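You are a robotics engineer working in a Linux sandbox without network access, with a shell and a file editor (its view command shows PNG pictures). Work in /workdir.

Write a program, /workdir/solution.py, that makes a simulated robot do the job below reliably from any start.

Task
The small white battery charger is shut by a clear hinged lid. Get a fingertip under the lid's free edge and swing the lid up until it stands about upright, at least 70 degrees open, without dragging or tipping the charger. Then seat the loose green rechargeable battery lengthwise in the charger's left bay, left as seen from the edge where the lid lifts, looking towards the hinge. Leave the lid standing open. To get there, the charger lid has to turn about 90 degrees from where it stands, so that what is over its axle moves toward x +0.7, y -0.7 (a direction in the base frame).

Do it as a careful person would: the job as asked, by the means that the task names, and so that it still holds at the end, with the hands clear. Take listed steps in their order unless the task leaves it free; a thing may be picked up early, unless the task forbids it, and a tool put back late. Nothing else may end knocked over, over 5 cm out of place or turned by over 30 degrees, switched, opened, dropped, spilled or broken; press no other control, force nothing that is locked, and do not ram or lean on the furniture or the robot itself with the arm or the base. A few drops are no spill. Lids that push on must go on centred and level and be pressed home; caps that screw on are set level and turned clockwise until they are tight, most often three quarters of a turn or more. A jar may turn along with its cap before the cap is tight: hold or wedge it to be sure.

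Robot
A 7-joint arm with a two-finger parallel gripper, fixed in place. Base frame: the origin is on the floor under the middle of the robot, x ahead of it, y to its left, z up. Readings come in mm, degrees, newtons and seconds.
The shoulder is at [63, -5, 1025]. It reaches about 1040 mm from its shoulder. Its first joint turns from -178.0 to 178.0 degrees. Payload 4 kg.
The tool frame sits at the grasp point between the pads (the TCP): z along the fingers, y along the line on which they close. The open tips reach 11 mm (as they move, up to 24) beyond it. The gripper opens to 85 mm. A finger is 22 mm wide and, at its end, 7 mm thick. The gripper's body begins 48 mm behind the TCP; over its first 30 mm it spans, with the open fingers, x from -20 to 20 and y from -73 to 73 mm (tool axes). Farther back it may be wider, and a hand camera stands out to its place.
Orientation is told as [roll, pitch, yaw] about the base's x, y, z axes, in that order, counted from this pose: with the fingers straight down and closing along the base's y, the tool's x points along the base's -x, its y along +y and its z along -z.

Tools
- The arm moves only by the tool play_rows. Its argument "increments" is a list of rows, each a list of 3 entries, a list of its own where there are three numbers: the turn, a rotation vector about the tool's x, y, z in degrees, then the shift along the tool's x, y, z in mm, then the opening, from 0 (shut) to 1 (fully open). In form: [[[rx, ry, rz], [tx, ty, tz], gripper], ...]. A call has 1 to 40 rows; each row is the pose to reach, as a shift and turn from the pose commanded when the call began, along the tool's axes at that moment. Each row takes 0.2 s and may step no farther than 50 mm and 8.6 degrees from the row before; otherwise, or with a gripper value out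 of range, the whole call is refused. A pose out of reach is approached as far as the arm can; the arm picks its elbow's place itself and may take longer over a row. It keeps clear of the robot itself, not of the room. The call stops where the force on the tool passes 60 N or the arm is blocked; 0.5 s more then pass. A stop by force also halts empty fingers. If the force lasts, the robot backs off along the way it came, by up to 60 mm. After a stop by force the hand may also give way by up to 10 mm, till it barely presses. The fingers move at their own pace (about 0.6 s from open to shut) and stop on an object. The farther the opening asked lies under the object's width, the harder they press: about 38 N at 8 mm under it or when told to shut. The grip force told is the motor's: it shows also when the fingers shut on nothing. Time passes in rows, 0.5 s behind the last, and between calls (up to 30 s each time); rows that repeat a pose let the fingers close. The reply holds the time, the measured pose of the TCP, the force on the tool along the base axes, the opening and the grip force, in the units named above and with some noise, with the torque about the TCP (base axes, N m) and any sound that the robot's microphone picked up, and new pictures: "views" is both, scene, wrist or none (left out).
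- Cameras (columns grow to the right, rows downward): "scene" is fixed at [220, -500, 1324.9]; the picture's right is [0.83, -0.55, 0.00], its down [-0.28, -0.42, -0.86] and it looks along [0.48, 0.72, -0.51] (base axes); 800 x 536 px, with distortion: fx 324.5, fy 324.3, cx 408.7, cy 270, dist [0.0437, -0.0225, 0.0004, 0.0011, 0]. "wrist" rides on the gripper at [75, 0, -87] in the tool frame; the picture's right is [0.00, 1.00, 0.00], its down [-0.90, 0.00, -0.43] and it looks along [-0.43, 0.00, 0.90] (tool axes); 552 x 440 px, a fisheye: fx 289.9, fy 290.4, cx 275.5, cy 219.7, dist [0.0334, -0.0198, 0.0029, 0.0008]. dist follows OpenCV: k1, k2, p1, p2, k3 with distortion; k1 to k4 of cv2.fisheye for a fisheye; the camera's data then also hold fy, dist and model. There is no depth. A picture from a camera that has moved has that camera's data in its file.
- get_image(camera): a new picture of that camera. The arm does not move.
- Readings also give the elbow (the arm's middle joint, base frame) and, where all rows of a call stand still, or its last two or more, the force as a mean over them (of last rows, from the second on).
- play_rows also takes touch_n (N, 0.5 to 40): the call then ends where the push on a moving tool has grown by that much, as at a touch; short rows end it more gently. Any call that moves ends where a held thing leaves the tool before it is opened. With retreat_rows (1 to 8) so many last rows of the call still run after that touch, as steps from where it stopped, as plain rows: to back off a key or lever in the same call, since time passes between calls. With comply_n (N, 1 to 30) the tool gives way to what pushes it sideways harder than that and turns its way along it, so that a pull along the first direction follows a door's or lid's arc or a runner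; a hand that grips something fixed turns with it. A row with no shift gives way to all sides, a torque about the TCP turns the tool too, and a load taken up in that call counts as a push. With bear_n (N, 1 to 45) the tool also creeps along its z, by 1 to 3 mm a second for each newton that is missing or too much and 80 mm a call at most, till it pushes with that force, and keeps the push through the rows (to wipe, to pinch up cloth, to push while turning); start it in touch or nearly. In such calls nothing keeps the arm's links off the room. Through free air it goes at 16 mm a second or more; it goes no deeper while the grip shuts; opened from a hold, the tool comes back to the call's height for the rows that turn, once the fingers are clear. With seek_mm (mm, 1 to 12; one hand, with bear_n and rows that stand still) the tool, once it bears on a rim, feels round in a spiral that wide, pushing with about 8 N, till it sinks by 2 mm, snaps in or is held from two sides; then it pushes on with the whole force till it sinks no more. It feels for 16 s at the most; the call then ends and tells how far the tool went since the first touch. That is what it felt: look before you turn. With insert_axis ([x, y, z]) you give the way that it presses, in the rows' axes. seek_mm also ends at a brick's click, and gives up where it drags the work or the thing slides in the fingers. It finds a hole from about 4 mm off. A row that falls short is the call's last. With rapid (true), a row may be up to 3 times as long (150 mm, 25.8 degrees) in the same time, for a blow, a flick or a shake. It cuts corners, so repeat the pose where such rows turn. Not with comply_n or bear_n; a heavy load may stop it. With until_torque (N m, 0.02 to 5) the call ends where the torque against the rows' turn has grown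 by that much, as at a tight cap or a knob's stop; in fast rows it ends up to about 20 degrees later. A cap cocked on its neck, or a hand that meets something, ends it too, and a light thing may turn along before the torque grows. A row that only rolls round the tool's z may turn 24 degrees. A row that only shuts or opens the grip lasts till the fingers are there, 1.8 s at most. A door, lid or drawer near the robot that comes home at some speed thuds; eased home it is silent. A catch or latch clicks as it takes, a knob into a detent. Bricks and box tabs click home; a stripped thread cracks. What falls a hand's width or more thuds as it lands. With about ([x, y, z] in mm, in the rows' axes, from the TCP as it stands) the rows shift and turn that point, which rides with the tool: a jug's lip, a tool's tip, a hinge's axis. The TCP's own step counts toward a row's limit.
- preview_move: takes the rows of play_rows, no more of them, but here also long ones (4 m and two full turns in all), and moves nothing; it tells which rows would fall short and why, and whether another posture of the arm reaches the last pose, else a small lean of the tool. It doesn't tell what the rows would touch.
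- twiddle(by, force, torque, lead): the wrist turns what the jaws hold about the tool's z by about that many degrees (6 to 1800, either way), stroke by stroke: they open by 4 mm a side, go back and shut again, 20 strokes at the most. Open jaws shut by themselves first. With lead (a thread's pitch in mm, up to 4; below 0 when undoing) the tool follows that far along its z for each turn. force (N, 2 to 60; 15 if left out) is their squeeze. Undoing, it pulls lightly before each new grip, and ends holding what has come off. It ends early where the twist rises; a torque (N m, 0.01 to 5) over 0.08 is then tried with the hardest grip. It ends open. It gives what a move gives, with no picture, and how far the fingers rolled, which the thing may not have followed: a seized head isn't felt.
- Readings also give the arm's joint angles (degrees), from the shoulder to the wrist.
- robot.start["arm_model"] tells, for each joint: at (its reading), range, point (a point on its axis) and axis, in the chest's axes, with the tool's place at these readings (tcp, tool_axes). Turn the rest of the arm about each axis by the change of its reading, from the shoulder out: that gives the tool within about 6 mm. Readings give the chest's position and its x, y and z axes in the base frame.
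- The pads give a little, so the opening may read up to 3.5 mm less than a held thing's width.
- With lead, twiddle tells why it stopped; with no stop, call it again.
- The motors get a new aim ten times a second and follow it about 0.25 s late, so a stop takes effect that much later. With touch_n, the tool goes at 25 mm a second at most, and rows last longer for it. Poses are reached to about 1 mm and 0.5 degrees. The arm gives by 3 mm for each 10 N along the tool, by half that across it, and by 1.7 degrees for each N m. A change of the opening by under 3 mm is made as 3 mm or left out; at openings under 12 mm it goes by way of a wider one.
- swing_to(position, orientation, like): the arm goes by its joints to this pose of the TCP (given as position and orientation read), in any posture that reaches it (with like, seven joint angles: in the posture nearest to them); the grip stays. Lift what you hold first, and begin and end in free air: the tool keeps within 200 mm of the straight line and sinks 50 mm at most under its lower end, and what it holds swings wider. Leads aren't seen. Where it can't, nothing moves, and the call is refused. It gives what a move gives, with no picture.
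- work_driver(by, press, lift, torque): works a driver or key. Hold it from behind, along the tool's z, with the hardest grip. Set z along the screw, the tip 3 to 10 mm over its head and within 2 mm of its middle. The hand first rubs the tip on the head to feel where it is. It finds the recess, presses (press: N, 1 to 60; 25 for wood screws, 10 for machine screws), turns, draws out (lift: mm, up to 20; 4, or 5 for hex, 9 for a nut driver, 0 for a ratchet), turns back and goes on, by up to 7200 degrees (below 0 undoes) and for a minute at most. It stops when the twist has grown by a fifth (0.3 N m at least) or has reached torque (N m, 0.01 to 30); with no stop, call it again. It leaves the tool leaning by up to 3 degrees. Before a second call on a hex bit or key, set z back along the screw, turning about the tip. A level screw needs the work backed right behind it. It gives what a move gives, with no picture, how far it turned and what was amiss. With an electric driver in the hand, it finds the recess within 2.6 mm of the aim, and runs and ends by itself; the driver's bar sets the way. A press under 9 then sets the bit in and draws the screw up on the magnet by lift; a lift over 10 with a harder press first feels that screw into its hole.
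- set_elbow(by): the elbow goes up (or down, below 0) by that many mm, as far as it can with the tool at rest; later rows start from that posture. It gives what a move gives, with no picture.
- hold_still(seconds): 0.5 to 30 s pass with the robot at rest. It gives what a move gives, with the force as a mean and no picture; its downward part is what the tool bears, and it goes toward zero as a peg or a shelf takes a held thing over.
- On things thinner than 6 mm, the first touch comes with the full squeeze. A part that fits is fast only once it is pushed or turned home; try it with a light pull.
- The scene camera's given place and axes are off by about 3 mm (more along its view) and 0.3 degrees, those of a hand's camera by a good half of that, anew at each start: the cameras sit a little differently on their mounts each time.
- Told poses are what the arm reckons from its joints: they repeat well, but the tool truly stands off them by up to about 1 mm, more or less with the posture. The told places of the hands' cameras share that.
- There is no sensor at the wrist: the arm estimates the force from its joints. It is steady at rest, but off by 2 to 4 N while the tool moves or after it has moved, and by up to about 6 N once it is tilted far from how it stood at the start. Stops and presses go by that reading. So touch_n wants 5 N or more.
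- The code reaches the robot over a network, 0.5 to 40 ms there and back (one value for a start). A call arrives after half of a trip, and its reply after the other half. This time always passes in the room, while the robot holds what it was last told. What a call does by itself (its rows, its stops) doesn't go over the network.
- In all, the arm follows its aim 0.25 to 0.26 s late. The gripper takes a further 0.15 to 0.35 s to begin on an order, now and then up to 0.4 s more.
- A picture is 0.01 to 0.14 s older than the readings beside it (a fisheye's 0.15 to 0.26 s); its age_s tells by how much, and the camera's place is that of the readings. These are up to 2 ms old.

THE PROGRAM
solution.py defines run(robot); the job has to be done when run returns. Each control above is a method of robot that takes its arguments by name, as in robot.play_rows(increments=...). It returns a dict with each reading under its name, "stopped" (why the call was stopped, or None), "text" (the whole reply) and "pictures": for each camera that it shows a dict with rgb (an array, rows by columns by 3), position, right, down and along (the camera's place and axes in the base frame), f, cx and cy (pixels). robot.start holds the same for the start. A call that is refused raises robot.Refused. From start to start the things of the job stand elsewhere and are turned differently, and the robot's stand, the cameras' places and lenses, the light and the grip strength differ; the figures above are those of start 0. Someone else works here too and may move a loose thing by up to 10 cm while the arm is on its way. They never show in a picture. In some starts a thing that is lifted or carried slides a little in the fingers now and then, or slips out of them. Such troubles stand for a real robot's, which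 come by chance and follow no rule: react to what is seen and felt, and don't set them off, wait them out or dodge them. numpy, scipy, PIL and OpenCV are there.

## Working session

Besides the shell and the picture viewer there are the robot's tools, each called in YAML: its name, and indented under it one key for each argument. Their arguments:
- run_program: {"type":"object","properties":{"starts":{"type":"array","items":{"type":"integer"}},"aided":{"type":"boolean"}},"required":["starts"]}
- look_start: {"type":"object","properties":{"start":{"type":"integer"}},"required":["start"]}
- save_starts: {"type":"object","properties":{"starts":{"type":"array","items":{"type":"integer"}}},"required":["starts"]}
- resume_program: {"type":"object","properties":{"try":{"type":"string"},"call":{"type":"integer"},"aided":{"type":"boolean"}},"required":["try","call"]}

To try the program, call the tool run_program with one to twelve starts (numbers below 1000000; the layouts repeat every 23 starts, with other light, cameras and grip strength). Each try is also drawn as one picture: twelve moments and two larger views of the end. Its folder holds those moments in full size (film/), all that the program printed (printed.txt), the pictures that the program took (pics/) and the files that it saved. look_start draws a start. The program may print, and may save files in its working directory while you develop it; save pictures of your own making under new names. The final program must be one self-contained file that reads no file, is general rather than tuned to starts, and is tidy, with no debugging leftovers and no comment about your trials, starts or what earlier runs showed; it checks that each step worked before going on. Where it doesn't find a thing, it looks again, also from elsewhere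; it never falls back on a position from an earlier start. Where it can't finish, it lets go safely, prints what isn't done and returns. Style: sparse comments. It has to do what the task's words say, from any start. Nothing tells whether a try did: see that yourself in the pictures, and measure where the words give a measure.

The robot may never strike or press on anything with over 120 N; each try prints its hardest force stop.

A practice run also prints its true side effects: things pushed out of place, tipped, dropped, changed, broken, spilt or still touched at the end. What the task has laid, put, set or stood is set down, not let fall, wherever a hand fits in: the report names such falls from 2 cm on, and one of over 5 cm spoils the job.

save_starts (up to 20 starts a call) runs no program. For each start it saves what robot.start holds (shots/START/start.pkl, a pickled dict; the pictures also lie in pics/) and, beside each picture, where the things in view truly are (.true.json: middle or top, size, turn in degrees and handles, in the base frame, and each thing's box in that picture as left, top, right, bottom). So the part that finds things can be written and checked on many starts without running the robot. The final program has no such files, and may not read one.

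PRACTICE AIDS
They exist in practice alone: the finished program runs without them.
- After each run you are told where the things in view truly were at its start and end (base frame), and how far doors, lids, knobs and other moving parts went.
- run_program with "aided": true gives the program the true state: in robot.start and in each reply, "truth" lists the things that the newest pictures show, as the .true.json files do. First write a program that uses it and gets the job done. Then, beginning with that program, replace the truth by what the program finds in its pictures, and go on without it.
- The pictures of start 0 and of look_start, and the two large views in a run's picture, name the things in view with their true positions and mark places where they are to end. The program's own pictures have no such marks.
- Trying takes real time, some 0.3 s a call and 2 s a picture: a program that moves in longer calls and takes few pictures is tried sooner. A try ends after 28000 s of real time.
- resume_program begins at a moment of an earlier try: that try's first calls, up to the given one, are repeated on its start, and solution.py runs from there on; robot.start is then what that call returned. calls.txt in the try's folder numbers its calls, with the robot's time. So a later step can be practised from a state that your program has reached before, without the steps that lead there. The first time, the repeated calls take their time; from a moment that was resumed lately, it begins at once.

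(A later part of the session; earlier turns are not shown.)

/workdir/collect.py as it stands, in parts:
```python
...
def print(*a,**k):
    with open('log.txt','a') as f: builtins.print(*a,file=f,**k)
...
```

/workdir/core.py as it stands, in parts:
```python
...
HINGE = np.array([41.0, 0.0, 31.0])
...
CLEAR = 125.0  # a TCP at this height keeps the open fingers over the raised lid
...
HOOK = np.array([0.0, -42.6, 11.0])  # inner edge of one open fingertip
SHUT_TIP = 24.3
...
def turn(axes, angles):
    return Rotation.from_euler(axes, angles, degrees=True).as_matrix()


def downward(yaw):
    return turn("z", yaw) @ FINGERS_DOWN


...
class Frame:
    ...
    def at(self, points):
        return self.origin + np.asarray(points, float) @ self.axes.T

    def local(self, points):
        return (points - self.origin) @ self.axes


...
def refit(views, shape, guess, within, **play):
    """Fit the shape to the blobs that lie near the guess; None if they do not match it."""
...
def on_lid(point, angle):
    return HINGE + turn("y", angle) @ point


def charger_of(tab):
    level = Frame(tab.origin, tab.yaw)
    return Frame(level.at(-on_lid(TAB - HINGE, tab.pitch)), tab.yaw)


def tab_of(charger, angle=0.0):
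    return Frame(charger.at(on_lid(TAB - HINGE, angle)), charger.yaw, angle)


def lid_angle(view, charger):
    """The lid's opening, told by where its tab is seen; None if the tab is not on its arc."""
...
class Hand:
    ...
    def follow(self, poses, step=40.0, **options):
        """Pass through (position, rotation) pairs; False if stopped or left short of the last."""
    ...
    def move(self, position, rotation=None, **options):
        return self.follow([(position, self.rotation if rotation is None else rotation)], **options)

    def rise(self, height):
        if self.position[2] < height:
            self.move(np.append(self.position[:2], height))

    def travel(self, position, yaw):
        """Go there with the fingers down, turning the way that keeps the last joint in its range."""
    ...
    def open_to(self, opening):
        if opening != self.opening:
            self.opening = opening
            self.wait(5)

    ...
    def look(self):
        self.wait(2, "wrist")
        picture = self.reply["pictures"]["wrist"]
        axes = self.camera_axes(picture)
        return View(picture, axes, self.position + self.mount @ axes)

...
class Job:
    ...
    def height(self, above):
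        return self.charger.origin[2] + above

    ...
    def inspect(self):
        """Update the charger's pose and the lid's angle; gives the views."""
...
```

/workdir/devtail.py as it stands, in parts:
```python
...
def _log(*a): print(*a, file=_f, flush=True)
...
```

run_program:
  starts: [304,305,311]
  aided: true

```text
start 304: the program ran to its end; ended at 233 s after 130 calls; force stops 0; side effects: none; picture: runs/018_start304/film.png
truly, at the start (base frame, mm): charger lid middle [685.0, -127.0, 772.0], turned to -0.0 degrees (shut 0.0, open 105.0); rechargeable battery middle [701.0, 4.0, 747.0], turned -105.0 degrees; first charger bay top [699.0, -114.0, 754.0], turned -135.0 degrees; long socket rail switch middle [606.0, -238.0, 784.0], turned to 12.0 degrees (shut -12.0, open 12.0); charger plug middle [659.0, -291.0, 791.0], turned -135.0 degrees; charger cord middle [694.0, -245.0, 793.0]; battery charger middle [682.0, -124.0, 754.0], turned -135.0 degrees; fan plug middle [724.0, -356.0, 791.0], turned -135.0 degrees
truly, at the end (base frame, mm): charger lid middle [715.0, -157.0, 808.0], turned to 95.5 degrees (shut 0.0, open 105.0); rechargeable battery middle [700.0, -115.0, 761.0], turned -45.0 degrees; first charger bay top [700.0, -116.0, 754.0], turned -135.0 degrees; battery charger middle [684.0, -125.0, 754.0], turned -135.0 degrees; charger cord middle [694.0, -246.0, 793.0]; soldering iron middle [841.0, -190.0, 776.0], turned -45.0 degrees; long socket rail switch middle [606.0, -238.0, 784.0], turned to 12.0 degrees (shut -12.0, open 12.0); charger plug middle [659.0, -291.0, 791.0], turned -135.0 degrees; iron cord middle [854.0, -112.0, 748.0]; alkaline battery middle [814.0, 29.0, 751.0],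 turned -45.0 degrees; iron rest middle [843.0, -192.0, 761.0], turned -135.0 degrees; alkaline battery middle [837.0, 44.0, 751.0], turned -45.0 degrees; fan rotor middle [831.0, -310.0, 820.0], turned to -0.0 degrees (shut 0.0, open 360.0); fan switch middle [798.0, -283.0, 755.0], turned to -12.0 degrees (shut -12.0, open 12.0); fume fan middle [832.0, -314.0, 805.0], turned -170.0 degrees; blue battery tray middle [852.0, 67.0, 751.0], turned -135.0 degrees
truly, parts that move: charger lid turns from 0 (shut) to 105 (open) degrees: -0 at the start, -0 to 95.5 on the way, 95.5 at the end; long socket rail switch turns from -12 (shut) to 12 (open) degrees: 12 at the start, 12 to 12 on the way, 12 at the end; fan rotor turns from 0 (shut) to 360 (open) degrees: -0 at the start, -0 to -0 on the way, -0 at the end; fan switch turns from -12 (shut) to 12 (open) degrees: -12 at the start, -12 to -12 on the way, -12 at the end; test wheel turns from 0 (shut) to 360 (open) degrees: -0 at the start, -0 to -0 on the way, -0 at the end; sprung charger contact slides from 0 (shut) to 3 (open) mm: -0 at the start, -0 to 1.2 on the way, -0 at the end
The battery slipped out of the fingers.
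Done: the battery is seated and the lid stands 96 degrees open.

start 305: the program ran to its end; ended at 187 s after 107 calls; force stops 0; side effects: none; picture: runs/018_start305/film.png
truly, at the start (base frame, mm): charger lid middle [685.0, -127.0, 772.0], turned to -0.0 degrees (shut 0.0, open 105.0); rechargeable battery middle [564.0, 59.0, 747.0], turned 28.0 degrees; first charger bay top [699.0, -114.0, 754.0], turned -135.0 degrees
truly, at the end (base frame, mm): charger lid middle [715.0, -157.0, 808.0], turned to 93.5 degrees (shut 0.0, open 105.0); rechargeable battery middle [701.0, -117.0, 761.0], turned -45.0 degrees; first charger bay top [701.0, -116.0, 754.0], turned -135.0 degrees; battery charger middle [685.0, -126.0, 754.0], turned -135.0 degrees; charger cord middle [695.0, -246.0, 793.0]; soldering iron middle [841.0, -190.0, 776.0], turned -45.0 degrees; long socket rail switch middle [606.0, -238.0, 784.0], turned to 12.0 degrees (shut -12.0, open 12.0); charger plug middle [659.0, -291.0, 791.0], turned -135.0 degrees; iron cord middle [854.0, -112.0, 748.0]; alkaline battery middle [814.0, 29.0, 751.0], turned -45.0 degrees; iron rest middle [843.0, -192.0, 761.0], turned -135.0 degrees; alkaline battery middle [837.0, 44.0, 751.0], turned -45.0 degrees; fan rotor middle [831.0, -310.0, 820.0], turned to -0.0 degrees (shut 0.0, open 360.0); fan switch middle [798.0, -283.0, 755.0], turned to -12.0 degrees (shut -12.0, open 12.0); fume fan middle [832.0, -314.0, 805.0], turned -170.0 degrees; blue battery tray middle [852.0, 67.0, 751.0], turned -135.0 degrees
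truly, parts that move: charger lid turns from 0 (shut) to 105 (open) degrees: -0 at the start, -0 to 93.5 on the way, 93.5 at the end; long socket rail switch turns from -12 (shut) to 12 (open) degrees: 12 at the start, 12 to 12 on the way, 12 at the end; fan switch turns from -12 (shut) to 12 (open) degrees: -12 at the start, -12 to -12 on the way, -12 at the end; fan rotor turns from 0 (shut) to 360 (open) degrees: -0 at the start, -0 to -0 on the way, -0 at the end; test wheel turns from 0 (shut) to 360 (open) degrees: -0 at the start, -0 to -0 on the way, -0 at the end; sprung charger contact slides from 0 (shut) to 3 (open) mm: -0 at the start, -0 to 1.2 on the way, -0 at the end
Done: the battery is seated and the lid stands 94 degrees open.

start 311: the program ran to its end; ended at 187 s after 113 calls; force stops 0; side effects: none; picture: runs/018_start311/film.png
truly, at the start (base frame, mm): charger lid middle [685.0, -127.0, 772.0], turned to -0.0 degrees (shut 0.0, open 105.0); rechargeable battery middle [577.0, 103.0, 747.0], turned -33.0 degrees; first charger bay top [699.0, -114.0, 754.0], turned -135.0 degrees
truly, at the end (base frame, mm): charger lid middle [715.0, -156.0, 808.0], turned to 95.7 degrees (shut 0.0, open 105.0); rechargeable battery middle [699.0, -115.0, 761.0], turned -45.0 degrees; first charger bay top [699.0, -115.0, 754.0], turned -135.0 degrees; battery charger middle [683.0, -124.0, 754.0], turned -135.0 degrees; charger cord middle [694.0, -245.0, 793.0]; soldering iron middle [841.0, -190.0, 776.0], turned -45.0 degrees; long socket rail switch middle [606.0, -238.0, 784.0], turned to 12.0 degrees (shut -12.0, open 12.0); charger plug middle [659.0, -291.0, 791.0], turned -135.0 degrees; iron cord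 middle [854.0, -112.0, 748.0]; alkaline battery middle [814.0, 29.0, 751.0], turned -45.0 degrees; iron rest middle [843.0, -192.0, 761.0], turned -135.0 degrees; alkaline battery middle [837.0, 44.0, 751.0], turned -45.0 degrees; fan rotor middle [831.0, -310.0, 820.0], turned to -0.0 degrees (shut 0.0, open 360.0); fan switch middle [798.0, -283.0, 755.0], turned to -12.0 degrees (shut -12.0, open 12.0); fume fan middle [832.0, -314.0, 805.0], turned -170.0 degrees; blue battery tray middle [852.0, 67.0, 751.0], turned -135.0 degrees
truly, parts that move: charger lid turns from 0 (shut) to 105 (open) degrees: -0 at the start, -0 to 95.7 on the way, 95.7 at the end; long socket rail switch turns from -12 (shut) to 12 (open) degrees: 12 at the start, 12 to 12 on the way, 12 at the end; fan switch turns from -12 (shut) to 12 (open) degrees: -12 at the start, -12 to -12 on the way, -12 at the end; fan rotor turns from 0 (shut) to 360 (open) degrees: -0 at the start, -0 to -0 on the way, -0 at the end; test wheel turns from 0 (shut) to 360 (open) degrees: -0 at the start, -0 to -0 on the way, -0 at the end; sprung charger contact slides from 0 (shut) to 3 (open) mm: -0 at the start, -0 to 1.2 on the way, -0 at the end
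The battery was not picked up; looking for it again.
Done: the battery is seated and the lid stands 96 degrees open.
```

```bash
cd /workdir && cp core.py solution.py; for d in runs/018_*; do echo $d; grep SHIFT $d/log.txt | tail -n +3 | cut -c7-; grep -E "hover.look|=> pick" $d/log.txt | sed -e 's/F \[[^]]*\]//' -e 's/lid.*piv//' | cut -c1-150; done
```

```text
runs/018_start304
step20 [0. 0.] -0.0 tip in lid [-84.1   0.9   4.3] tip [-43.1   0.9  35.3]
step4.0 [0. 0.] -0.0 tip in lid [-79.9   0.5  -3.1] tip [-38.9   0.5  27.9]
step2.0 [0. 0.] -0.0 tip in lid [-73.7   0.1  -4.7] tip [-32.7   0.1  26.3]
step2.2 [0.4 0.4] 3.1 tip in lid [-74.6   0.5  -3.4] tip [-33.7   0.5  31.6]
step2.4 [0.5 0.2] 6.9 tip in lid [-74.   -0.4  -3.7] tip [-32.9  -0.4  36.2]
step2.6 [0.5 0.2] 10.8 tip in lid [-75.   -0.5  -2.9] tip [-33.2  -0.5  42.2]
step2.8 [0.9 0.2] 12.6 tip in lid [-73.5  -0.5  -3. ] tip [-31.4  -0.5  44.2]
step3.0 [0.9 0.2] 12.6 tip in lid [-73.8   0.3 -12.5] tip [-33.7   0.3  34.9]
step3.1 [0.9 0.2] 12.6 tip in lid [-68.1  -0.4 -10.9] tip [-27.8  -0.4  35.2]
step8.0 [1.4 0. ] 30.4 tip in lid [-68.4   0.8  -3.7] tip [-19.9   0.8  62.4]
step8.5 [1.4 0. ] 50.9 tip in lid [-69.   -0.1  -2.1] tip [-4.2 -0.1 83.2]
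step8.10 [1.4 0. ] 72.5 tip in lid [-68.2   0.9  -0.8] tip [19.7  0.9 95.8]
step8.15 [1.4 0. ] 95.4 tip in lid [-68.6   0.2  -0.8] tip [46.6  0.2 99.3]
step10 [1.4 0. ] 95.4 tip in lid [-73.8   0.4 -46.1] tip [  2.    0.4 108.8]
113 hover.look.wait [-79.9 103.8  61.3] y-104.8 w34.4    PIC31  [712.0, -154.0] bat [-78.5 103.9   7. ] yaw -105.0 tilt 0
124 hover.look.wait [-78.7 104.3  61.4] y74.8 w34.4    PIC32  [712.0, -154.0] bat [-78.5 103.9   7. ] yaw -105.0 tilt 0
134 hover.look.wait [-79.2 104.   46.1] y-105.2 w34.4    PIC33  [712.0, -154.0] bat [-78.5 103.9   7. ] yaw -105.0 tilt 0
   => pick True
161 hover.look.wait [-86.6  57.4  61.3] y-75.6 w33.6    PIC38  [712.0, -154.0] bat [-86.3  58.    7. ] yaw -76.0 tilt 69
172 hover.look.wait [-86.2  57.4  61.9] y103.8 w33.6    PIC39  [712.0, -154.0] bat [-86.3  58.    7. ] yaw -76.0 tilt 69
183 hover.look.wait [-87.2  57.2  46.4] y-75.8 w33.6    PIC40  [712.0, -154.0] bat [-86.3  58.    7. ] yaw -76.0 tilt 69
   => pick True
runs/018_start305
step20 [0. 0.] -0.0 tip in lid [-84.3   1.8   5.2] tip [-43.3   1.8  36.2]
step4.0 [0. 0.] -0.0 tip in lid [-80.1   0.3  -3.7] tip [-39.1   0.3  27.3]
step2.0 [0. 0.] -0.0 tip in lid [-74.1   0.1  -5.6] tip [-33.1   0.1  25.4]
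step2.2 [0. 0.] 2.6 tip in lid [-74.3   0.6  -3.5] tip [-33.4   0.6  30.9]
step2.4 [0.7 0. ] 6.6 tip in lid [-73.7   0.3  -3.6] tip [-32.7   0.3  35.9]
step2.6 [ 1.2 -0.2] 7.8 tip in lid [-75.9   1.    0.3] tip [-34.2   1.   41.6]
step2.8 [2.3 0.5] 8.4 tip in lid [-76.1   0.3   1.1] tip [-34.1   0.3  43.2]
step3.0 [2.3 0.5] 8.4 tip in lid [-74.4   0.2 -12. ] tip [-34.3   0.2  30. ]
step3.1 [2.3 0.5] 8.4 tip in lid [-69.8  -0.3 -11.1] tip [-29.7  -0.3  30.2]
step8.0 [2.7 0.5] 26.2 tip in lid [-69.5  -0.1  -4.2] tip [-23.3  -0.1  57.9]
step8.5 [3.  0.5] 47.9 tip in lid [-70.3   0.3  -2.7] tip [-8.1  0.3 81.3]
step8.10 [3.  0.5] 70.4 tip in lid [-68.8   0.1  -1. ] tip [17.   0.1 95.5]
step8.15 [3.2 0.4] 93.5 tip in lid [-67.2   0.3  -1.2] tip [43.9  0.3 98.1]
step10 [3.2 0.4] 93.5 tip in lid [-74.2   0.4 -46.3] tip [ -0.7   0.4 107.8]
108 hover.look.wait [-217.9   40.3   62. ] y26.4 w34.5    PIC31  [714.0, -155.0] bat [-216.4   45.3    7. ] yaw 28.0 tilt 0
119 hover.look.wait [-217.1   42.1   61.8] y-152.1 w34.5    PIC32  [714.0, -155.0] bat [-216.4   45.3    7. ] yaw 28.0 tilt 0
130 hover.look.wait [-217.1   40.2   46.7] y27.7 w34.5    PIC33  [714.0, -155.0] bat [-216.4   45.3    7. ] yaw 28.0 tilt 0
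   => pick True
runs/018_start311
step20 [0. 0.] -0.0 tip in lid [-84.4  -0.    3.6] tip [-43.4  -0.   34.6]
step4.0 [0. 0.] -0.0 tip in lid [-80.    0.7  -2.5] tip [-39.    0.7  28.5]
step2.0 [0. 0.] -0.0 tip in lid [-73.4   1.3  -4.5] tip [-32.4   1.3  26.5]
step2.2 [-0.2 -0.2] 2.1 tip in lid [-73.9   0.   -2.6] tip [-32.9   0.   31.1]
step2.4 [0. 0.] 6.0 tip in lid [-74.2   0.9  -2.3] tip [-33.    0.9  36.5]
step2.6 [0.5 0.2] 10.3 tip in lid [-75.    0.3  -2.2] tip [-33.2   0.3  42.3]
step2.8 [0.7 0. ] 12.4 tip in lid [-74.    0.3  -2. ] tip [-31.7   0.3  45. ]
step3.0 [0.7 0. ] 12.1 tip in lid [-73.6   0.1 -11.6] tip [-33.4   0.1  35.1]
step3.1 [0.7 0. ] 12.1 tip in lid [-68.6  -0.1 -11.1] tip [-28.4  -0.1  34.5]
step8.0 [0.7 0. ] 30.3 tip in lid [-68.1   0.2  -3.7] tip [-19.6   0.2  62.2]
step8.5 [0.7 0.2] 51.1 tip in lid [-69.2   0.1  -1.5] tip [-3.7  0.1 83.9]
step8.10 [0.7 0.2] 72.6 tip in lid [-68.7   0.3  -0.3] tip [20.2  0.3 96.5]
step8.15 [0.7 0. ] 95.7 tip in lid [-67.9   0.4   0. ] tip [47.8  0.4 98.6]
step10 [0.7 0. ] 95.7 tip in lid [-73.5  -0.2 -45.7] tip [  2.8  -0.2 108.7]
100 hover.look.wait [-235.5   88.3   60.7] y-32.7 w33.9    PIC31  [712.0, -153.0] bat [-228.4   29.     7. ] yaw 48.0 tilt 99
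   => pick False
116 hover.look.wait [-229.    29.7   60.9] y-130.8 w33.6    PIC34  [712.0, -153.0] bat [-228.4   29.     7. ] yaw 48.0 tilt 99
127 hover.look.wait [-229.    29.9   60.9] y48.0 w33.6    PIC35  [712.0, -153.0] bat [-228.4   29.     7. ] yaw 48.0 tilt 99
129 hover.look.wait [-229.    32.6   46.6] y47.5 w33.6    PIC36  [712.0, -153.0] bat [-228.4   29.     7. ] yaw 48.0 tilt 99
   => pick True
```

```bash
cd /workdir && ls runs/017_start304/pics | head -50 | tr '\n' ' '; cat > mont.py <<'E'
import sys,glob,cv2,numpy as np
rows=[]
for spec in sys.argv[1:]:
    d,idx=spec.split(':'); F=sorted(glob.glob(f'runs/{d}/pics/*wrist.*g'))
    ims=[]
    for i in map(int,idx.split(',')):
        im=cv2.resize(cv2.imread(F[i]),(276,220),interpolation=cv2.INTER_AREA); cv2.putText(im,f'{d[-3:]}:{i}',(3,16),0,0.55,(0,0,255),2); ims.append(im)
    rows.append(np.hstack(ims))
cv2.imwrite('m.png',np.vstack(rows))
E
python mont.py 017_start30{2,4,5,6}:13,14,15,16,17,18 017_start310:13,14,15,16,17,18
```

```text
000_scene.json 000_scene.png 000_wrist.json 000_wrist.png 004_wrist.json 004_wrist.png 006_wrist.json 006_wrist.png 009_wrist.json 009_wrist.png 011_wrist.json 011_wrist.png 016_wrist.json 016_wrist.png 019_wrist.json 019_wrist.png 021_wrist.json 021_wrist.png 026_wrist.json 026_wrist.png 035_wrist.json 035_wrist.png 038_wrist.json 038_wrist.png 041_wrist.json 041_wrist.png 044_wrist.json 044_wrist.png 046_wrist.json 046_wrist.png 049_wrist.json 049_wrist.png 055_wrist.json 055_wrist.png 061_wrist.json 061_wrist.png 063_wrist.json 063_wrist.png 068_wrist.json 068_wrist.png 074_wrist.json 074_wrist.png 079_wrist.json 079_wrist.png 085_wrist.json 085_wrist.png 087_wrist.json 087_wrist.png 097_wrist.json 097_wrist.png 
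```

View /workdir/m.png

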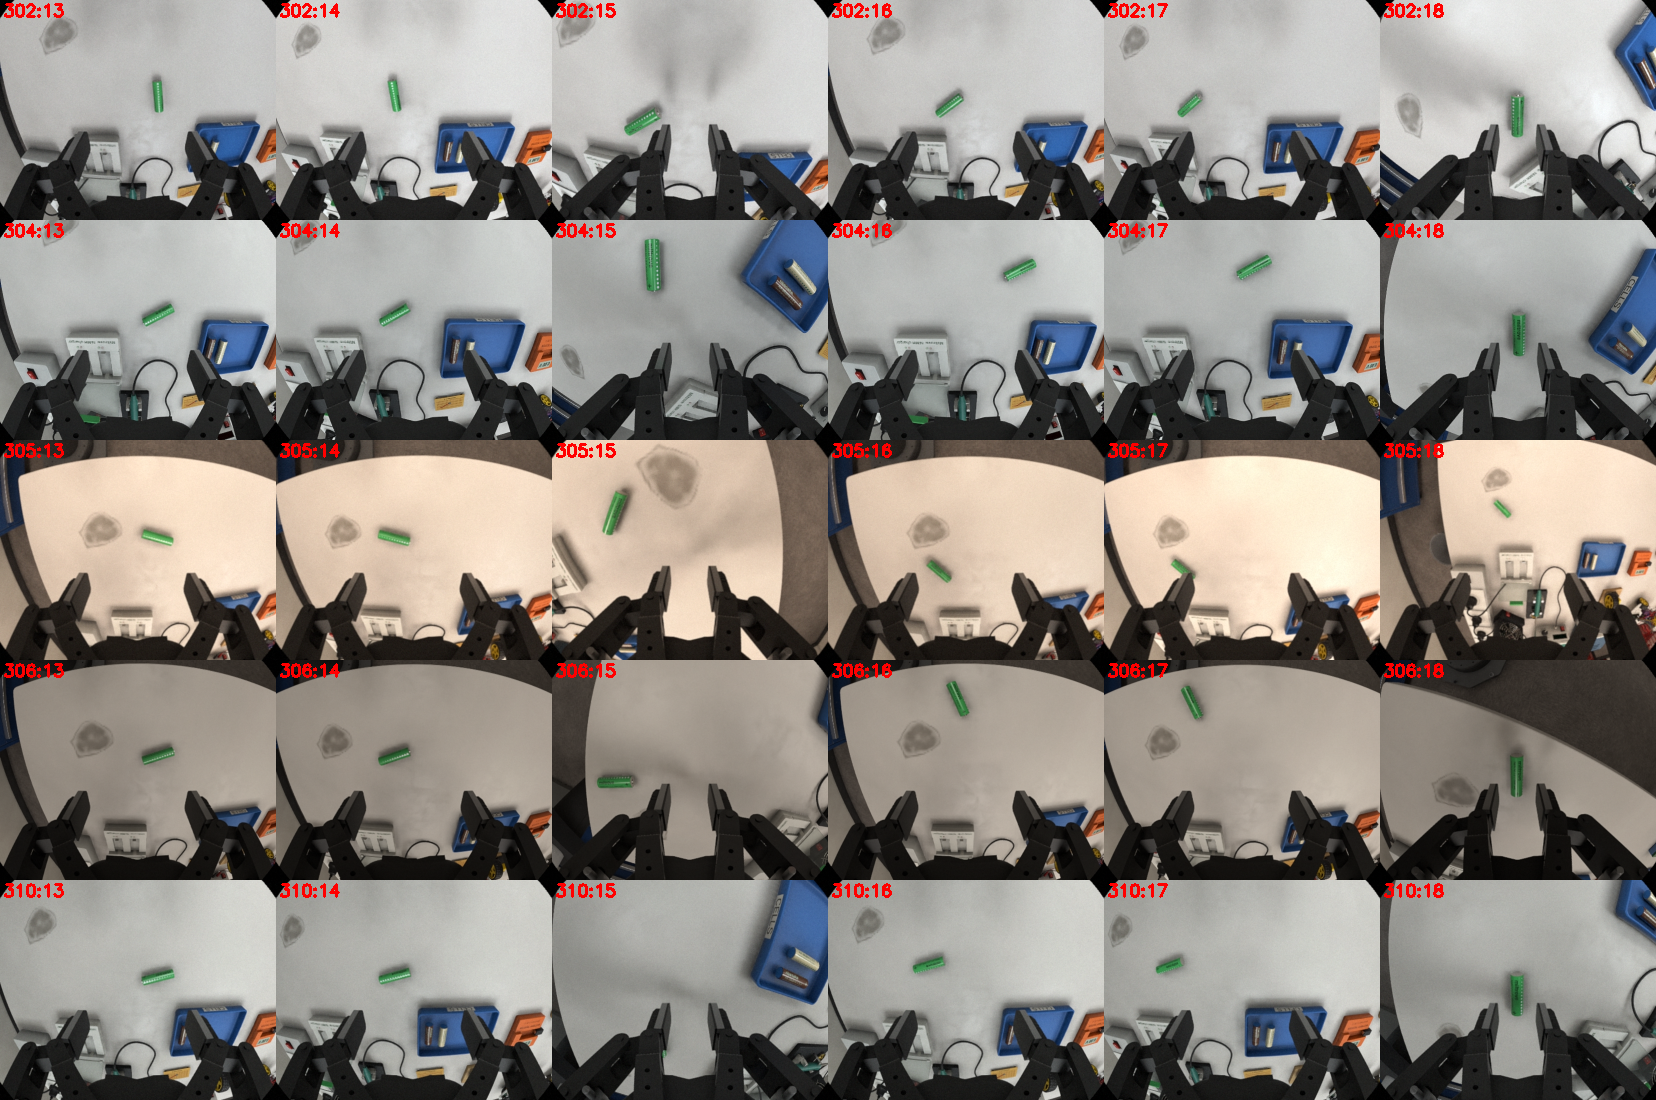

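```bash
cd /workdir && cat > prisetest.py <<'E'

VARIANTS = dict(A=(40, 73.5, -4.4, 2, 0), B=(40, 73.5, -4.4, 7, 2), C=(48, 73.0, -3.8, 2, 0), D=(48, 73.0, -3.8, 7, 2), E=(55, 72.7, -3.0, 7, 2))
def _trial(self, name):
    slant, radius, depth, step, pause = VARIANTS[name]
    hand, charger = self.hand, self.charger
    upright = downward(charger.yaw - 90)
    slanted = charger.axes @ turn("y", -slant) @ charger.axes.T @ upright
    def hook(points, **options):
        return hand.follow([(charger.at(point) - slanted @ HOOK, slanted) for point in points], **options)
    def arc(radius, angles): return [on_lid([-radius, 0, depth], each) for each in angles]
    def places():
        return {n: np.array(_T[n][k]) for n, k in (('charger lid', 'pivot'), ('first charger bay', 'top'), ('battery charger', 'centre'))}
    def tipin():
        l = _T['charger lid']; return ((hand.position + hand.rotation @ HOOK - l['pivot']) @ turn('z', -45) @ turn('y', l['now']))[::2]
    before = self.charger
    hand.rise(self.height(CLEAR) - 2); hand.travel(charger.at([-50, 0, CLEAR + 10]), charger.yaw - 90); hook([[-75, 0, CLEAR - 25]])
    views = []
    for point in ([-55, -35, 52], [-55, 12, 52], [-43, 0, 36]):
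        hook([point], step=20); views.append(hand.look())
    tab = refit(views, tab_shape, tab_of(self.charger, 0), 6)
    err = (charger_of(tab).origin - np.array(_T['charger lid']['pivot'])) @ turn('z', -45) + HINGE
    charger = charger_of(tab)
    hook(arc(80, [1]), step=4)
    if pause: hook(arc(79, [0]) + arc(76, [0]) + arc(74.5, [0]) + arc(radius, [0] * (1 + pause)) + arc(radius, [3, 7.5, 12]), step=step)
    else: hook(arc(79, [0]) + arc(radius, range(0, 16, 2)), step=2)
    a = lid_angle(hand.look(), charger); true = _T['charger lid']['now']; t = tipin()
    hook(arc(radius + 1, [true - 5]) + arc(90, [true - 5]) + arc(90, [true + 15]), step=8)
    hand.rise(self.height(CLEAR + 10)); hand.move(hand.position, upright)
    self.inspect(); after = self.charger
    _log('TRIAL', name, 'shift', before.local(after.origin)[:2], 'turn', round(after.yaw - before.yaw, 1), 'lid', true, a, 'tip', t, 'err', err)
    hand.open_to(0); hand.move(after.at([-22, 0, 90]), downward(after.yaw))
    hand.move(after.at([-22, 0, 33.5 + SHUT_TIP]), downward(after.yaw), step=4, touch_n=6)
    self.inspect(); _log('TRIAL   closed', _T['charger lid']['now'], after.local(self.charger.origin)[:2])
def _load(self):
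    for _ in range(3):
        for name in VARIANTS: _trial(self, name)
Job.load_battery = _load
Job.open_lid = lambda self: None
E
cat core.py devtail.py prisetest.py > solution.py
```

```text
(no output)
```

run_program:
  starts: [305,308]
  aided: true

```text
start 305: the program ran to its end; ended at 760 s after 416 calls; force stops 0; side effects: none; picture: runs/019_start305/film.png
truly, at the start (base frame, mm): charger lid middle [685.0, -127.0, 772.0], turned to -0.0 degrees (shut 0.0, open 105.0); rechargeable battery middle [564.0, 59.0, 747.0], turned 28.0 degrees; first charger bay top [699.0, -114.0, 754.0], turned -135.0 degrees
truly, at the end (base frame, mm): charger lid middle [693.0, -133.0, 772.0], turned to -0.0 degrees (shut 0.0, open 105.0); rechargeable battery middle [564.0, 59.0, 747.0], turned 28.0 degrees; first charger bay top [707.0, -121.0, 754.0], turned -136.0 degrees; battery charger middle [690.0, -130.0, 754.0], turned -136.0 degrees; charger cord middle [697.0, -249.0, 793.0]; soldering iron middle [841.0, -190.0, 776.0], turned -45.0 degrees; long socket rail switch middle [606.0, -238.0, 784.0], turned to 12.0 degrees (shut -12.0, open 12.0); charger plug middle [659.0, -291.0, 791.0], turned -135.0 degrees; iron cord middle [854.0, -112.0, 748.0]; alkaline battery middle [814.0, 29.0, 751.0], turned -45.0 degrees; iron rest middle [843.0, -192.0, 761.0], turned -135.0 degrees; alkaline battery middle [837.0, 44.0, 751.0], turned -45.0 degrees; fan rotor middle [831.0, -310.0, 820.0], turned to -0.0 degrees (shut 0.0, open 360.0); fan switch middle [798.0, -283.0, 755.0], turned to -12.0 degrees (shut -12.0, open 12.0); fume fan middle [832.0, -314.0, 805.0], turned -170.0 degrees; fan plug middle [724.0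, -356.0, 791.0], turned -135.0 degrees
truly, parts that move: charger lid turns from 0 (shut) to 105 (open) degrees: -0 at the start, -0 to 13 on the way, -0 at the end; long socket rail switch turns from -12 (shut) to 12 (open) degrees: 12 at the start, 12 to 12 on the way, 12 at the end; fan switch turns from -12 (shut) to 12 (open) degrees: -12 at the start, -12 to -12 on the way, -12 at the end; fan rotor turns from 0 (shut) to 360 (open) degrees: -0 at the start, -0 to -0 on the way, -0 at the end; test wheel turns from 0 (shut) to 360 (open) degrees: -0 at the start, -0 to -0 on the way, -0 at the end; sprung charger contact slides from 0 (shut) to 3 (open) mm: -0 at the start, -0 to -0 on the way, -0 at the end
Done: the battery is seated and the lid stands -0 degrees open.

start 308: the program ran to its end; ended at 771 s after 415 calls; force stops 0; side effects: none; picture: runs/019_start308/film.png
truly, at the start (base frame, mm): charger lid middle [721.0, -91.0, 772.0], turned to -0.0 degrees (shut 0.0, open 105.0); rechargeable battery middle [699.0, 21.0, 747.0], turned -126.0 degrees; first charger bay top [734.0, -79.0, 754.0], turned -135.0 degrees; long socket rail switch middle [641.0, -203.0, 784.0], turned to 12.0 degrees (shut -12.0, open 12.0); charger plug middle [694.0, -256.0, 791.0], turned -135.0 degrees; charger cord middle [729.0, -210.0, 793.0]; fan plug middle [759.0, -321.0, 791.0], turned -135.0 degrees; fan cord middle [809.0, -321.0, 811.0]; battery charger middle [718.0, -88.0, 754.0], turned -135.0 degrees; station plug middle [824.0, -386.0, 791.0], turned -135.0 degrees
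truly, at the end (base frame, mm): charger lid middle [728.0, -98.0, 772.0], turned to -0.0 degrees (shut 0.0, open 105.0); rechargeable battery middle [699.0, 21.0, 747.0], turned -126.0 degrees; first charger bay top [742.0, -86.0, 754.0], turned -136.0 degrees; battery charger middle [725.0, -95.0, 754.0], turned -136.0 degrees; charger cord middle [732.0, -214.0, 794.0]; soldering iron middle [877.0, -155.0, 776.0], turned -45.0 degrees; long socket rail switch middle [641.0, -203.0, 784.0], turned to 12.0 degrees (shut -12.0, open 12.0); charger plug middle [694.0, -256.0, 791.0], turned -135.0 degrees; iron cord middle [890.0, -77.0, 748.0]; alkaline battery middle [849.0, 64.0, 751.0], turned -45.0 degrees; iron rest middle [878.0, -157.0, 761.0], turned -135.0 degrees; alkaline battery middle [873.0, 79.0, 751.0], turned -45.0 degrees; fan rotor middle [867.0, -275.0, 820.0], turned to -0.0 degrees (shut 0.0, open 360.0); fan switch middle [833.0, -248.0, 755.0], turned to -12.0 degrees (shut -12.0, open 12.0); fume fan middle [867.0, -278.0, 805.0], turned -170.0 degrees; fan plug middle [759.0, -321.0, 791.0], turned -135.0 degrees
truly, parts that move: charger lid turns from 0 (shut) to 105 (open) degrees: -0 at the start, -0 to 12.6 on the way, -0 at the end; long socket rail switch turns from -12 (shut) to 12 (open) degrees: 12 at the start, 12 to 12 on the way, 12 at the end; fan switch turns from -12 (shut) to 12 (open) degrees: -12 at the start, -12 to -12 on the way, -12 at the end; fan rotor turns from 0 (shut) to 360 (open) degrees: -0 at the start, -0 to -0 on the way, -0 at the end; sprung charger contact slides from 0 (shut) to 3 (open) mm: -0 at the start, -0 to -0 on the way, -0 at the end
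Done: the battery is seated and the lid stands 0 degrees open.
```

```bash
cd /workdir && cp core.py solution.py; for d in runs/019_*; do echo $d; grep "TRIAL [A-Z]" $d/log.txt | sort -s -k2,2 | cut -c7-; grep "closed" $d/log.txt | awk '{printf $3" "}'; grep -A8 Traceback $d/log.txt; done
```

```text
runs/019_start305
A shift [0.3 0.2] turn -0.1 lid 12.6 13.0 tip [-73.6  -3.2] err [-0.4  1.3 -0.3]
A shift [1.  0.8] turn 0.1 lid 11.9 12.0 tip [-74.6  -2.5] err [-0.1  0.6 -0.4]
A shift [ 1.7 -0.1] turn -0.2 lid 8.4 9.0 tip [-76.   2.] err [-0.5  1.1 -0.7]
B shift [0.2 0.1] turn -0.1 lid 11.0 11.0 tip [-74.7  -3.3] err [-0.9  0.7 -0.2]
B shift [ 0.2 -0.1] turn 0.0 lid 10.8 11.0 tip [-73.9  -3.8] err [-0.2  0.6 -0.7]
B shift [ 0.5 -0.5] turn -0.4 lid 10.9 11.5 tip [-73.9  -2.8] err [-0.2  1.1 -0.7]
C shift [ 0.3 -0.2] turn -0.2 lid 12.9 13.0 tip [-74.3  -2.6] err [-0.9  0.9 -0.3]
C shift [0.9 0.6] turn 0.2 lid 12.5 13.0 tip [-73.6  -2.7] err [-0.7  2.1 -0.4]
C shift [0.6 0.2] turn 0.2 lid 13.0 13.0 tip [-74.4  -2.9] err [ 0.2  1.3 -0.6]
D shift [-0.1 -0. ] turn -0.0 lid 10.5 10.5 tip [-73.4  -2.9] err [-0.4  0.8 -0.5]
D shift [ 0.3 -0.2] turn -0.3 lid 11.0 11.0 tip [-73.8  -2.8] err [-0.7  1.5 -0.3]
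D shift [0.1 0.2] turn 0.4 lid 11.4 11.5 tip [-73.3  -3.8] err [-0.6  1.4 -0.5]
E shift [ 0.4 -0.1] turn -0.5 lid 11.6 12.0 tip [-72.7  -2.9] err [-0.3  0.8 -0.8]
E shift [3.5 0.3] turn -0.9 lid 8.6 10.0 tip [-75.9  -0.5] err [-0.   1.4 -0.9]
E shift [ 0.2 -0.4] turn -0.1 lid 11.7 12.0 tip [-72.9  -3.8] err [ 0.2  1.8 -0.9]
-0.0 -0.0 -0.0 -0.0 -0.0 -0.0 -0.0 -0.0 -0.0 -0.0 -0.0 -0.0 -0.0 -0.0 -0.0 runs/019_start308
A shift [0.6 0.3] turn -0.1 lid 12.6 12.5 tip [-74.2  -2.3] err [-0.1 -0.8  0.3]
A shift [0.7 0.1] turn 0.0 lid 6.1 7.0 tip [-74.2   6.4] err [-0.1  0.7  0.6]
A shift [0.8 0. ] turn -0.1 lid 11.4 11.5 tip [-74.9  -1.3] err [-0.   0.1  0.1]
B shift [0.2 0.4] turn 0.3 lid 10.2 10.5 tip [-74.4  -1.4] err [-0.6  0.3  0.5]
B shift [ 0.5 -0.2] turn 0.1 lid 10.9 11.0 tip [-73.8  -2.5] err [ 0.1 -0.5  0.2]
B shift [ 0.3 -0.2] turn 0.1 lid 10.4 11.0 tip [-73.8  -2.3] err [-0.3  0.2 -0.1]
C shift [0.4 0.2] turn -0.1 lid 12.2 12.0 tip [-73.6  -1.9] err [0.3 0.2 0.1]
C shift [ 1.5 -0.3] turn 0.0 lid 6.5 7.5 tip [-75.4   6.5] err [ 0.  -0.2  0.5]
C shift [1.3 0.2] turn -0.2 lid 11.4 12.0 tip [-74.5  -1. ] err [-0.   0.5  0.1]
D shift [0.1 0.1] turn -0.0 lid 11.0 11.0 tip [-73.1  -2.4] err [-0.3 -0.2  0.1]
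D shift [-0.   0.2] turn -0.0 lid 10.1 10.0 tip [-73.8  -2.2] err [-0.3  0.2  0.1]
D shift [0.2 0.1] turn -0.1 lid 10.5 10.5 tip [-73.3  -2.4] err [0.1 0.7 0.1]
E shift [2.2 0.3] turn -0.0 lid 5.5 6.5 tip [-74.7   4.4] err [-0.  -0.2  0. ]
E shift [ 0.2 -0.2] turn 0.3 lid 11.2 12.0 tip [-73.1  -1.3] err [-0.4  0.7  0.4]
E shift [ 0.6 -0.1] turn 0.0 lid 11.8 12.0 tip [-73.   -2.2] err [-0.5  0.4  0.4]
-0.0 -0.0 -0.0 -0.0 -0.0 -0.0 -0.0 -0.0 -0.0 -0.0 -0.0 -0.0 -0.0 -0.0 -0.0 
```

```bash
cd /workdir && sed -i 's/^VARIANTS = .*/VARIANTS = dict(B=(40, 73.5, -4.4, 7, 2), D=(48, 73.0, -3.8, 7, 2), F=(45, 73.2, -4.1, 7, 2))/; s/for _ in range(3):/for _ in range(4):/' prisetest.py && cat core.py devtail.py prisetest.py > solution.py
```

```text
(no output)
```

run_program:
  starts: [217,304,307,310]
  aided: true

```text
start 217: the program ran to its end; ended at 619 s after 334 calls; force stops 0; side effects: none; picture: runs/020_start217/film.png
truly, at the start (base frame, mm): charger lid middle [721.0, -91.0, 772.0], turned to -0.0 degrees (shut 0.0, open 105.0); rechargeable battery middle [681.0, 94.0, 747.0], turned 37.0 degrees; first charger bay top [734.0, -79.0, 754.0], turned -135.0 degrees; long socket rail switch middle [641.0, -203.0, 784.0], turned to 12.0 degrees (shut -12.0, open 12.0); charger plug middle [694.0, -256.0, 791.0], turned -135.0 degrees; charger cord middle [729.0, -210.0, 793.0]; fan plug middle [759.0, -321.0, 791.0], turned -135.0 degrees; fan cord middle [809.0, -321.0, 811.0]; battery charger middle [718.0, -88.0, 754.0], turned -135.0 degrees
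truly, at the end (base frame, mm): charger lid middle [724.0, -93.0, 772.0], turned to -0.0 degrees (shut 0.0, open 105.0); rechargeable battery middle [681.0, 94.0, 747.0], turned 37.0 degrees; first charger bay top [737.0, -81.0, 754.0], turned -135.0 degrees; battery charger middle [720.0, -90.0, 754.0], turned -135.0 degrees; charger cord middle [730.0, -211.0, 793.0]; soldering iron middle [877.0, -155.0, 776.0], turned -45.0 degrees; long socket rail switch middle [641.0, -203.0, 784.0], turned to 12.0 degrees (shut -12.0, open 12.0); charger plug middle [694.0, -256.0, 791.0], turned -135.0 degrees; iron cord middle [890.0, -76.0, 748.0]; alkaline battery middle [849.0, 65.0, 751.0], turned -45.0 degrees; iron rest middle [878.0, -156.0, 761.0], turned -135.0 degrees; alkaline battery middle [873.0, 79.0, 751.0], turned -45.0 degrees; fan rotor middle [867.0, -275.0, 820.0], turned to -0.0 degrees (shut 0.0, open 360.0); fan switch middle [833.0, -248.0, 755.0], turned to -12.0 degrees (shut -12.0, open 12.0); fume fan middle [867.0, -278.0, 805.0], turned -170.0 degrees; blue battery tray middle [887.0, 103.0, 751.0], turned -135.0 degrees
truly, parts that move: charger lid turns from 0 (shut) to 105 (open) degrees: -0 at the start, -0 to 11.3 on the way, -0 at the end; long socket rail switch turns from -12 (shut) to 12 (open) degrees: 12 at the start, 12 to 12 on the way, 12 at the end; fan switch turns from -12 (shut) to 12 (open) degrees: -12 at the start, -12 to -12 on the way, -12 at the end; fan rotor turns from 0 (shut) to 360 (open) degrees: -0 at the start, -0 to -0 on the way, -0 at the end; sprung charger contact slides from 0 (shut) to 3 (open) mm: -0 at the start, -0 to -0 on the way, -0 at the end
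Done: the battery is seated and the lid stands 0 degrees open.

start 304: the program ran to its end; ended at 612 s after 334 calls; force stops 0; side effects: none; picture: runs/020_start304/film.png
truly, at the start (base frame, mm): charger lid middle [685.0, -127.0, 772.0], turned to -0.0 degrees (shut 0.0, open 105.0); rechargeable battery middle [701.0, 4.0, 747.0], turned -105.0 degrees; first charger bay top [699.0, -114.0, 754.0], turned -135.0 degrees; long socket rail switch middle [606.0, -238.0, 784.0], turned to 12.0 degrees (shut -12.0, open 12.0); charger plug middle [659.0, -291.0, 791.0], turned -135.0 degrees; charger cord middle [694.0, -245.0, 793.0]; battery charger middle [682.0, -124.0, 754.0], turned -135.0 degrees; fan plug middle [724.0, -356.0, 791.0], turned -135.0 degrees
truly, at the end (base frame, mm): charger lid middle [689.0, -129.0, 772.0], turned to -0.0 degrees (shut 0.0, open 105.0); rechargeable battery middle [701.0, 4.0, 747.0], turned -105.0 degrees; first charger bay top [702.0, -117.0, 754.0], turned -136.0 degrees; battery charger middle [686.0, -126.0, 754.0], turned -136.0 degrees; charger cord middle [695.0, -247.0, 793.0]; soldering iron middle [841.0, -190.0, 776.0], turned -45.0 degrees; long socket rail switch middle [606.0, -238.0, 784.0], turned to 12.0 degrees (shut -12.0, open 12.0); charger plug middle [659.0, -291.0, 791.0], turned -135.0 degrees; iron cord middle [854.0, -112.0, 748.0]; alkaline battery middle [814.0, 29.0, 751.0], turned -45.0 degrees; iron rest middle [843.0, -192.0, 761.0], turned -135.0 degrees; alkaline battery middle [837.0, 44.0, 751.0], turned -45.0 degrees; fan rotor middle [831.0, -310.0, 820.0], turned to -0.0 degrees (shut 0.0, open 360.0); fan switch middle [798.0, -283.0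, 755.0], turned to -12.0 degrees (shut -12.0, open 12.0); fume fan middle [832.0, -314.0, 805.0], turned -170.0 degrees; blue battery tray middle [852.0, 67.0, 751.0], turned -135.0 degrees
truly, parts that move: charger lid turns from 0 (shut) to 105 (open) degrees: -0 at the start, -0 to 11.4 on the way, -0 at the end; long socket rail switch turns from -12 (shut) to 12 (open) degrees: 12 at the start, 12 to 12 on the way, 12 at the end; fan rotor turns from 0 (shut) to 360 (open) degrees: -0 at the start, -0 to -0 on the way, -0 at the end; fan switch turns from -12 (shut) to 12 (open) degrees: -12 at the start, -12 to -12 on the way, -12 at the end; test wheel turns from 0 (shut) to 360 (open) degrees: -0 at the start, -0 to -0 on the way, -0 at the end; sprung charger contact slides from 0 (shut) to 3 (open) mm: -0 at the start, -0 to -0 on the way, -0 at the end
Done: the battery is seated and the lid stands 0 degrees open.

start 307: the program ran to its end; ended at 616 s after 334 calls; force stops 0; side effects: none; picture: runs/020_start307/film.png
truly, at the start (base frame, mm): charger lid middle [650.0, -162.0, 772.0], turned to -0.0 degrees (shut 0.0, open 105.0); rechargeable battery middle [512.0, 50.0, 747.0], turned -111.0 degrees; first charger bay top [663.0, -150.0, 754.0], turned -135.0 degrees; long socket rail switch middle [570.0, -273.0, 784.0], turned to 12.0 degrees (shut -12.0, open 12.0); charger plug middle [624.0, -327.0, 791.0], turned -135.0 degrees; charger cord middle [658.0, -280.0, 793.0]; battery charger middle [647.0, -159.0, 754.0], turned -135.0 degrees; fan plug middle [689.0, -392.0, 791.0], turned -135.0 degrees
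truly, at the end (base frame, mm): charger lid middle [652.0, -164.0, 772.0], turned to -0.0 degrees (shut 0.0, open 105.0); rechargeable battery middle [512.0, 50.0, 747.0], turned -111.0 degrees; first charger bay top [665.0, -152.0, 754.0], turned -135.0 degrees; battery charger middle [649.0, -161.0, 754.0], turned -135.0 degrees; charger cord middle [659.0, -282.0, 793.0]; soldering iron middle [806.0, -226.0, 776.0], turned -45.0 degrees; long socket rail switch middle [570.0, -273.0, 784.0], turned to 12.0 degrees (shut -12.0, open 12.0); charger plug middle [624.0, -327.0, 791.0], turned -135.0 degrees; iron cord middle [819.0, -147.0, 748.0]; alkaline battery middle [779.0, -6.0, 751.0], turned -45.0 degrees; iron rest middle [807.0, -227.0, 761.0], turned -135.0 degrees; alkaline battery middle [802.0, 9.0, 751.0], turned -45.0 degrees; fan rotor middle [796.0, -345.0, 820.0], turned to -0.0 degrees (shut 0.0, open 360.0); fan switch middle [763.0, -319.0, 755.0], turned to -12.0 degrees (shut -12.0, open 12.0); fume fan middle [796.0, -349.0, 805.0], turned -170.0 degrees; blue battery tray middle [817.0, 32.0, 751.0], turned -135.0 degrees
truly, parts that move: charger lid turns from 0 (shut) to 105 (open) degrees: -0 at the start, -0 to 11.3 on the way, -0 at the end; long socket rail switch turns from -12 (shut) to 12 (open) degrees: 12 at the start, 12 to 12 on the way, 12 at the end; test wheel turns from 0 (shut) to 360 (open) degrees: -0 at the start, -0 to -0 on the way, -0 at the end; fan switch turns from -12 (shut) to 12 (open) degrees: -12 at the start, -12 to -12 on the way, -12 at the end; fan rotor turns from 0 (shut) to 360 (open) degrees: -0 at the start, -0 to -0 on the way, -0 at the end; sprung charger contact slides from 0 (shut) to 3 (open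) mm: -0 at the start, -0 to -0 on the way, -0 at the end
Done: the battery is seated and the lid stands 0 degrees open.

start 310: the program ran to its end; ended at 609 s after 334 calls; force stops 0; side effects: none; picture: runs/020_start310/film.png
truly, at the start (base frame, mm): charger lid middle [685.0, -56.0, 772.0], turned to -0.0 degrees (shut 0.0, open 105.0); rechargeable battery middle [694.0, 141.0, 747.0], turned -120.0 degrees; first charger bay top [699.0, -44.0, 754.0], turned -135.0 degrees; long socket rail switch middle [606.0, -167.0, 784.0], turned to 12.0 degrees (shut -12.0, open 12.0); charger plug middle [659.0, -220.0, 791.0], turned -135.0 degrees; fan plug middle [724.0, -286.0, 791.0], turned -135.0 degrees; charger cord middle [694.0, -174.0, 793.0]
truly, at the end (base frame, mm): charger lid middle [687.0, -57.0, 772.0], turned to -0.0 degrees (shut 0.0, open 105.0); rechargeable battery middle [694.0, 141.0, 747.0], turned -120.0 degrees; first charger bay top [700.0, -44.0, 754.0], turned -135.0 degrees; battery charger middle [684.0, -54.0, 754.0], turned -135.0 degrees; charger cord middle [694.0, -175.0, 793.0]; soldering iron middle [841.0, -120.0, 776.0], turned -45.0 degrees; long socket rail switch middle [606.0, -167.0, 784.0], turned to 12.0 degrees (shut -12.0, open 12.0); charger plug middle [659.0, -220.0, 791.0], turned -135.0 degrees; iron cord middle [854.0, -41.0, 748.0]; alkaline battery middle [814.0, 100.0, 751.0], turned -45.0 degrees; iron rest middle [843.0, -121.0, 761.0], turned -135.0 degrees; alkaline battery middle [837.0, 115.0, 751.0], turned -45.0 degrees; fan rotor middle [831.0, -239.0, 820.0], turned to -0.0 degrees (shut 0.0, open 360.0); fan switch middle [798.0, -213.0, 755.0], turned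 to -12.0 degrees (shut -12.0, open 12.0); fume fan middle [832.0, -243.0, 805.0], turned -170.0 degrees; blue battery tray middle [852.0, 138.0, 751.0], turned -135.0 degrees
truly, parts that move: charger lid turns from 0 (shut) to 105 (open) degrees: -0 at the start, -0 to 11.7 on the way, -0 at the end; long socket rail switch turns from -12 (shut) to 12 (open) degrees: 12 at the start, 12 to 12 on the way, 12 at the end; fan rotor turns from 0 (shut) to 360 (open) degrees: -0 at the start, -0 to -0 on the way, -0 at the end; fan switch turns from -12 (shut) to 12 (open) degrees: -12 at the start, -12 to -12 on the way, -12 at the end; sprung charger contact slides from 0 (shut) to 3 (open) mm: -0 at the start, -0 to -0 on the way, -0 at the end
Done: the battery is seated and the lid stands 0 degrees open.
```

```bash
cd /workdir && cp core.py solution.py; python - <<'E'
import glob,re,collections
for d in sorted(glob.glob('runs/020_*')):
    R=collections.defaultdict(list); errs=[]
    for l in open(d+'/log.txt'):
        m=re.match(r'TRIAL (\w) shift \[\s*(\S+)\s+(\S+)\s*\] turn \S+ lid (\S+) \S+ tip \[\s*(\S+)\s+(\S+)\s*\] err \[\s*(\S+)\s+(\S+)\s+(\S+)\s*\]',l)
        if m: R[m[1]].append(f'{m[2]}/{float(m[4]):.0f}/{m[5]}'); errs.append((float(m[7]),float(m[9])))
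        if 'Traceback' in l: print('CRASH')
    import numpy as np
    print(d,'err x,z',np.mean(errs,0).round(1),np.std(errs,0).round(1))
    for k,v in R.items(): print('  ',k,' '.join(v))
E
```

```text
runs/020_start217 err x,z [-0.2  0.8] [0.3 0.2]
   B -0./11/-73. 0.8/10/-74.8 0.9/8/-74.7 0.3/10/-75.2
   D -0.2/11/-74.3 0.8/11/-73.2 0.2/11/-73.5 0.5/11/-73.1
   F 0.3/10/-73.7 0.3/10/-74.3 0.2/10/-74.5 0.2/11/-73.5
runs/020_start304 err x,z [-0.1 -0.3] [0.3 0.2]
   B 0./10/-73.9 0.6/10/-74.2 0.4/10/-74.3 0.8/11/-74.5
   D 0.6/11/-73.7 0.2/11/-72.7 0.3/11/-74. 0.3/11/-73.3
   F 0.2/11/-73.5 0.1/11/-72.9 0.7/11/-74.1 0.4/11/-74.1
runs/020_start307 err x,z [-0.1 -0. ] [0.3 0.4]
   B 0.4/10/-73.3 0.2/9/-74. 0.1/10/-73.7 0.5/10/-75.
   D 0.2/11/-73.4 0.4/11/-72.7 0.1/10/-73.1 -0.1/11/-73.2
   F 0./11/-74.3 0.4/11/-73. -0.1/11/-72.4 0.2/11/-73.4
runs/020_start310 err x,z [-0.   0.1] [0.3 0.2]
   B 0.1/10/-73.3 0.1/11/-72.8 0.7/12/-72.9 0./10/-74.1
   D -0.2/11/-72.8 -0.1/11/-73.3 0.1/11/-73.5 -0./11/-74.4
   F 0.2/11/-73.3 -0.1/10/-73.6 0./11/-73.1 -0./11/-72.7
```

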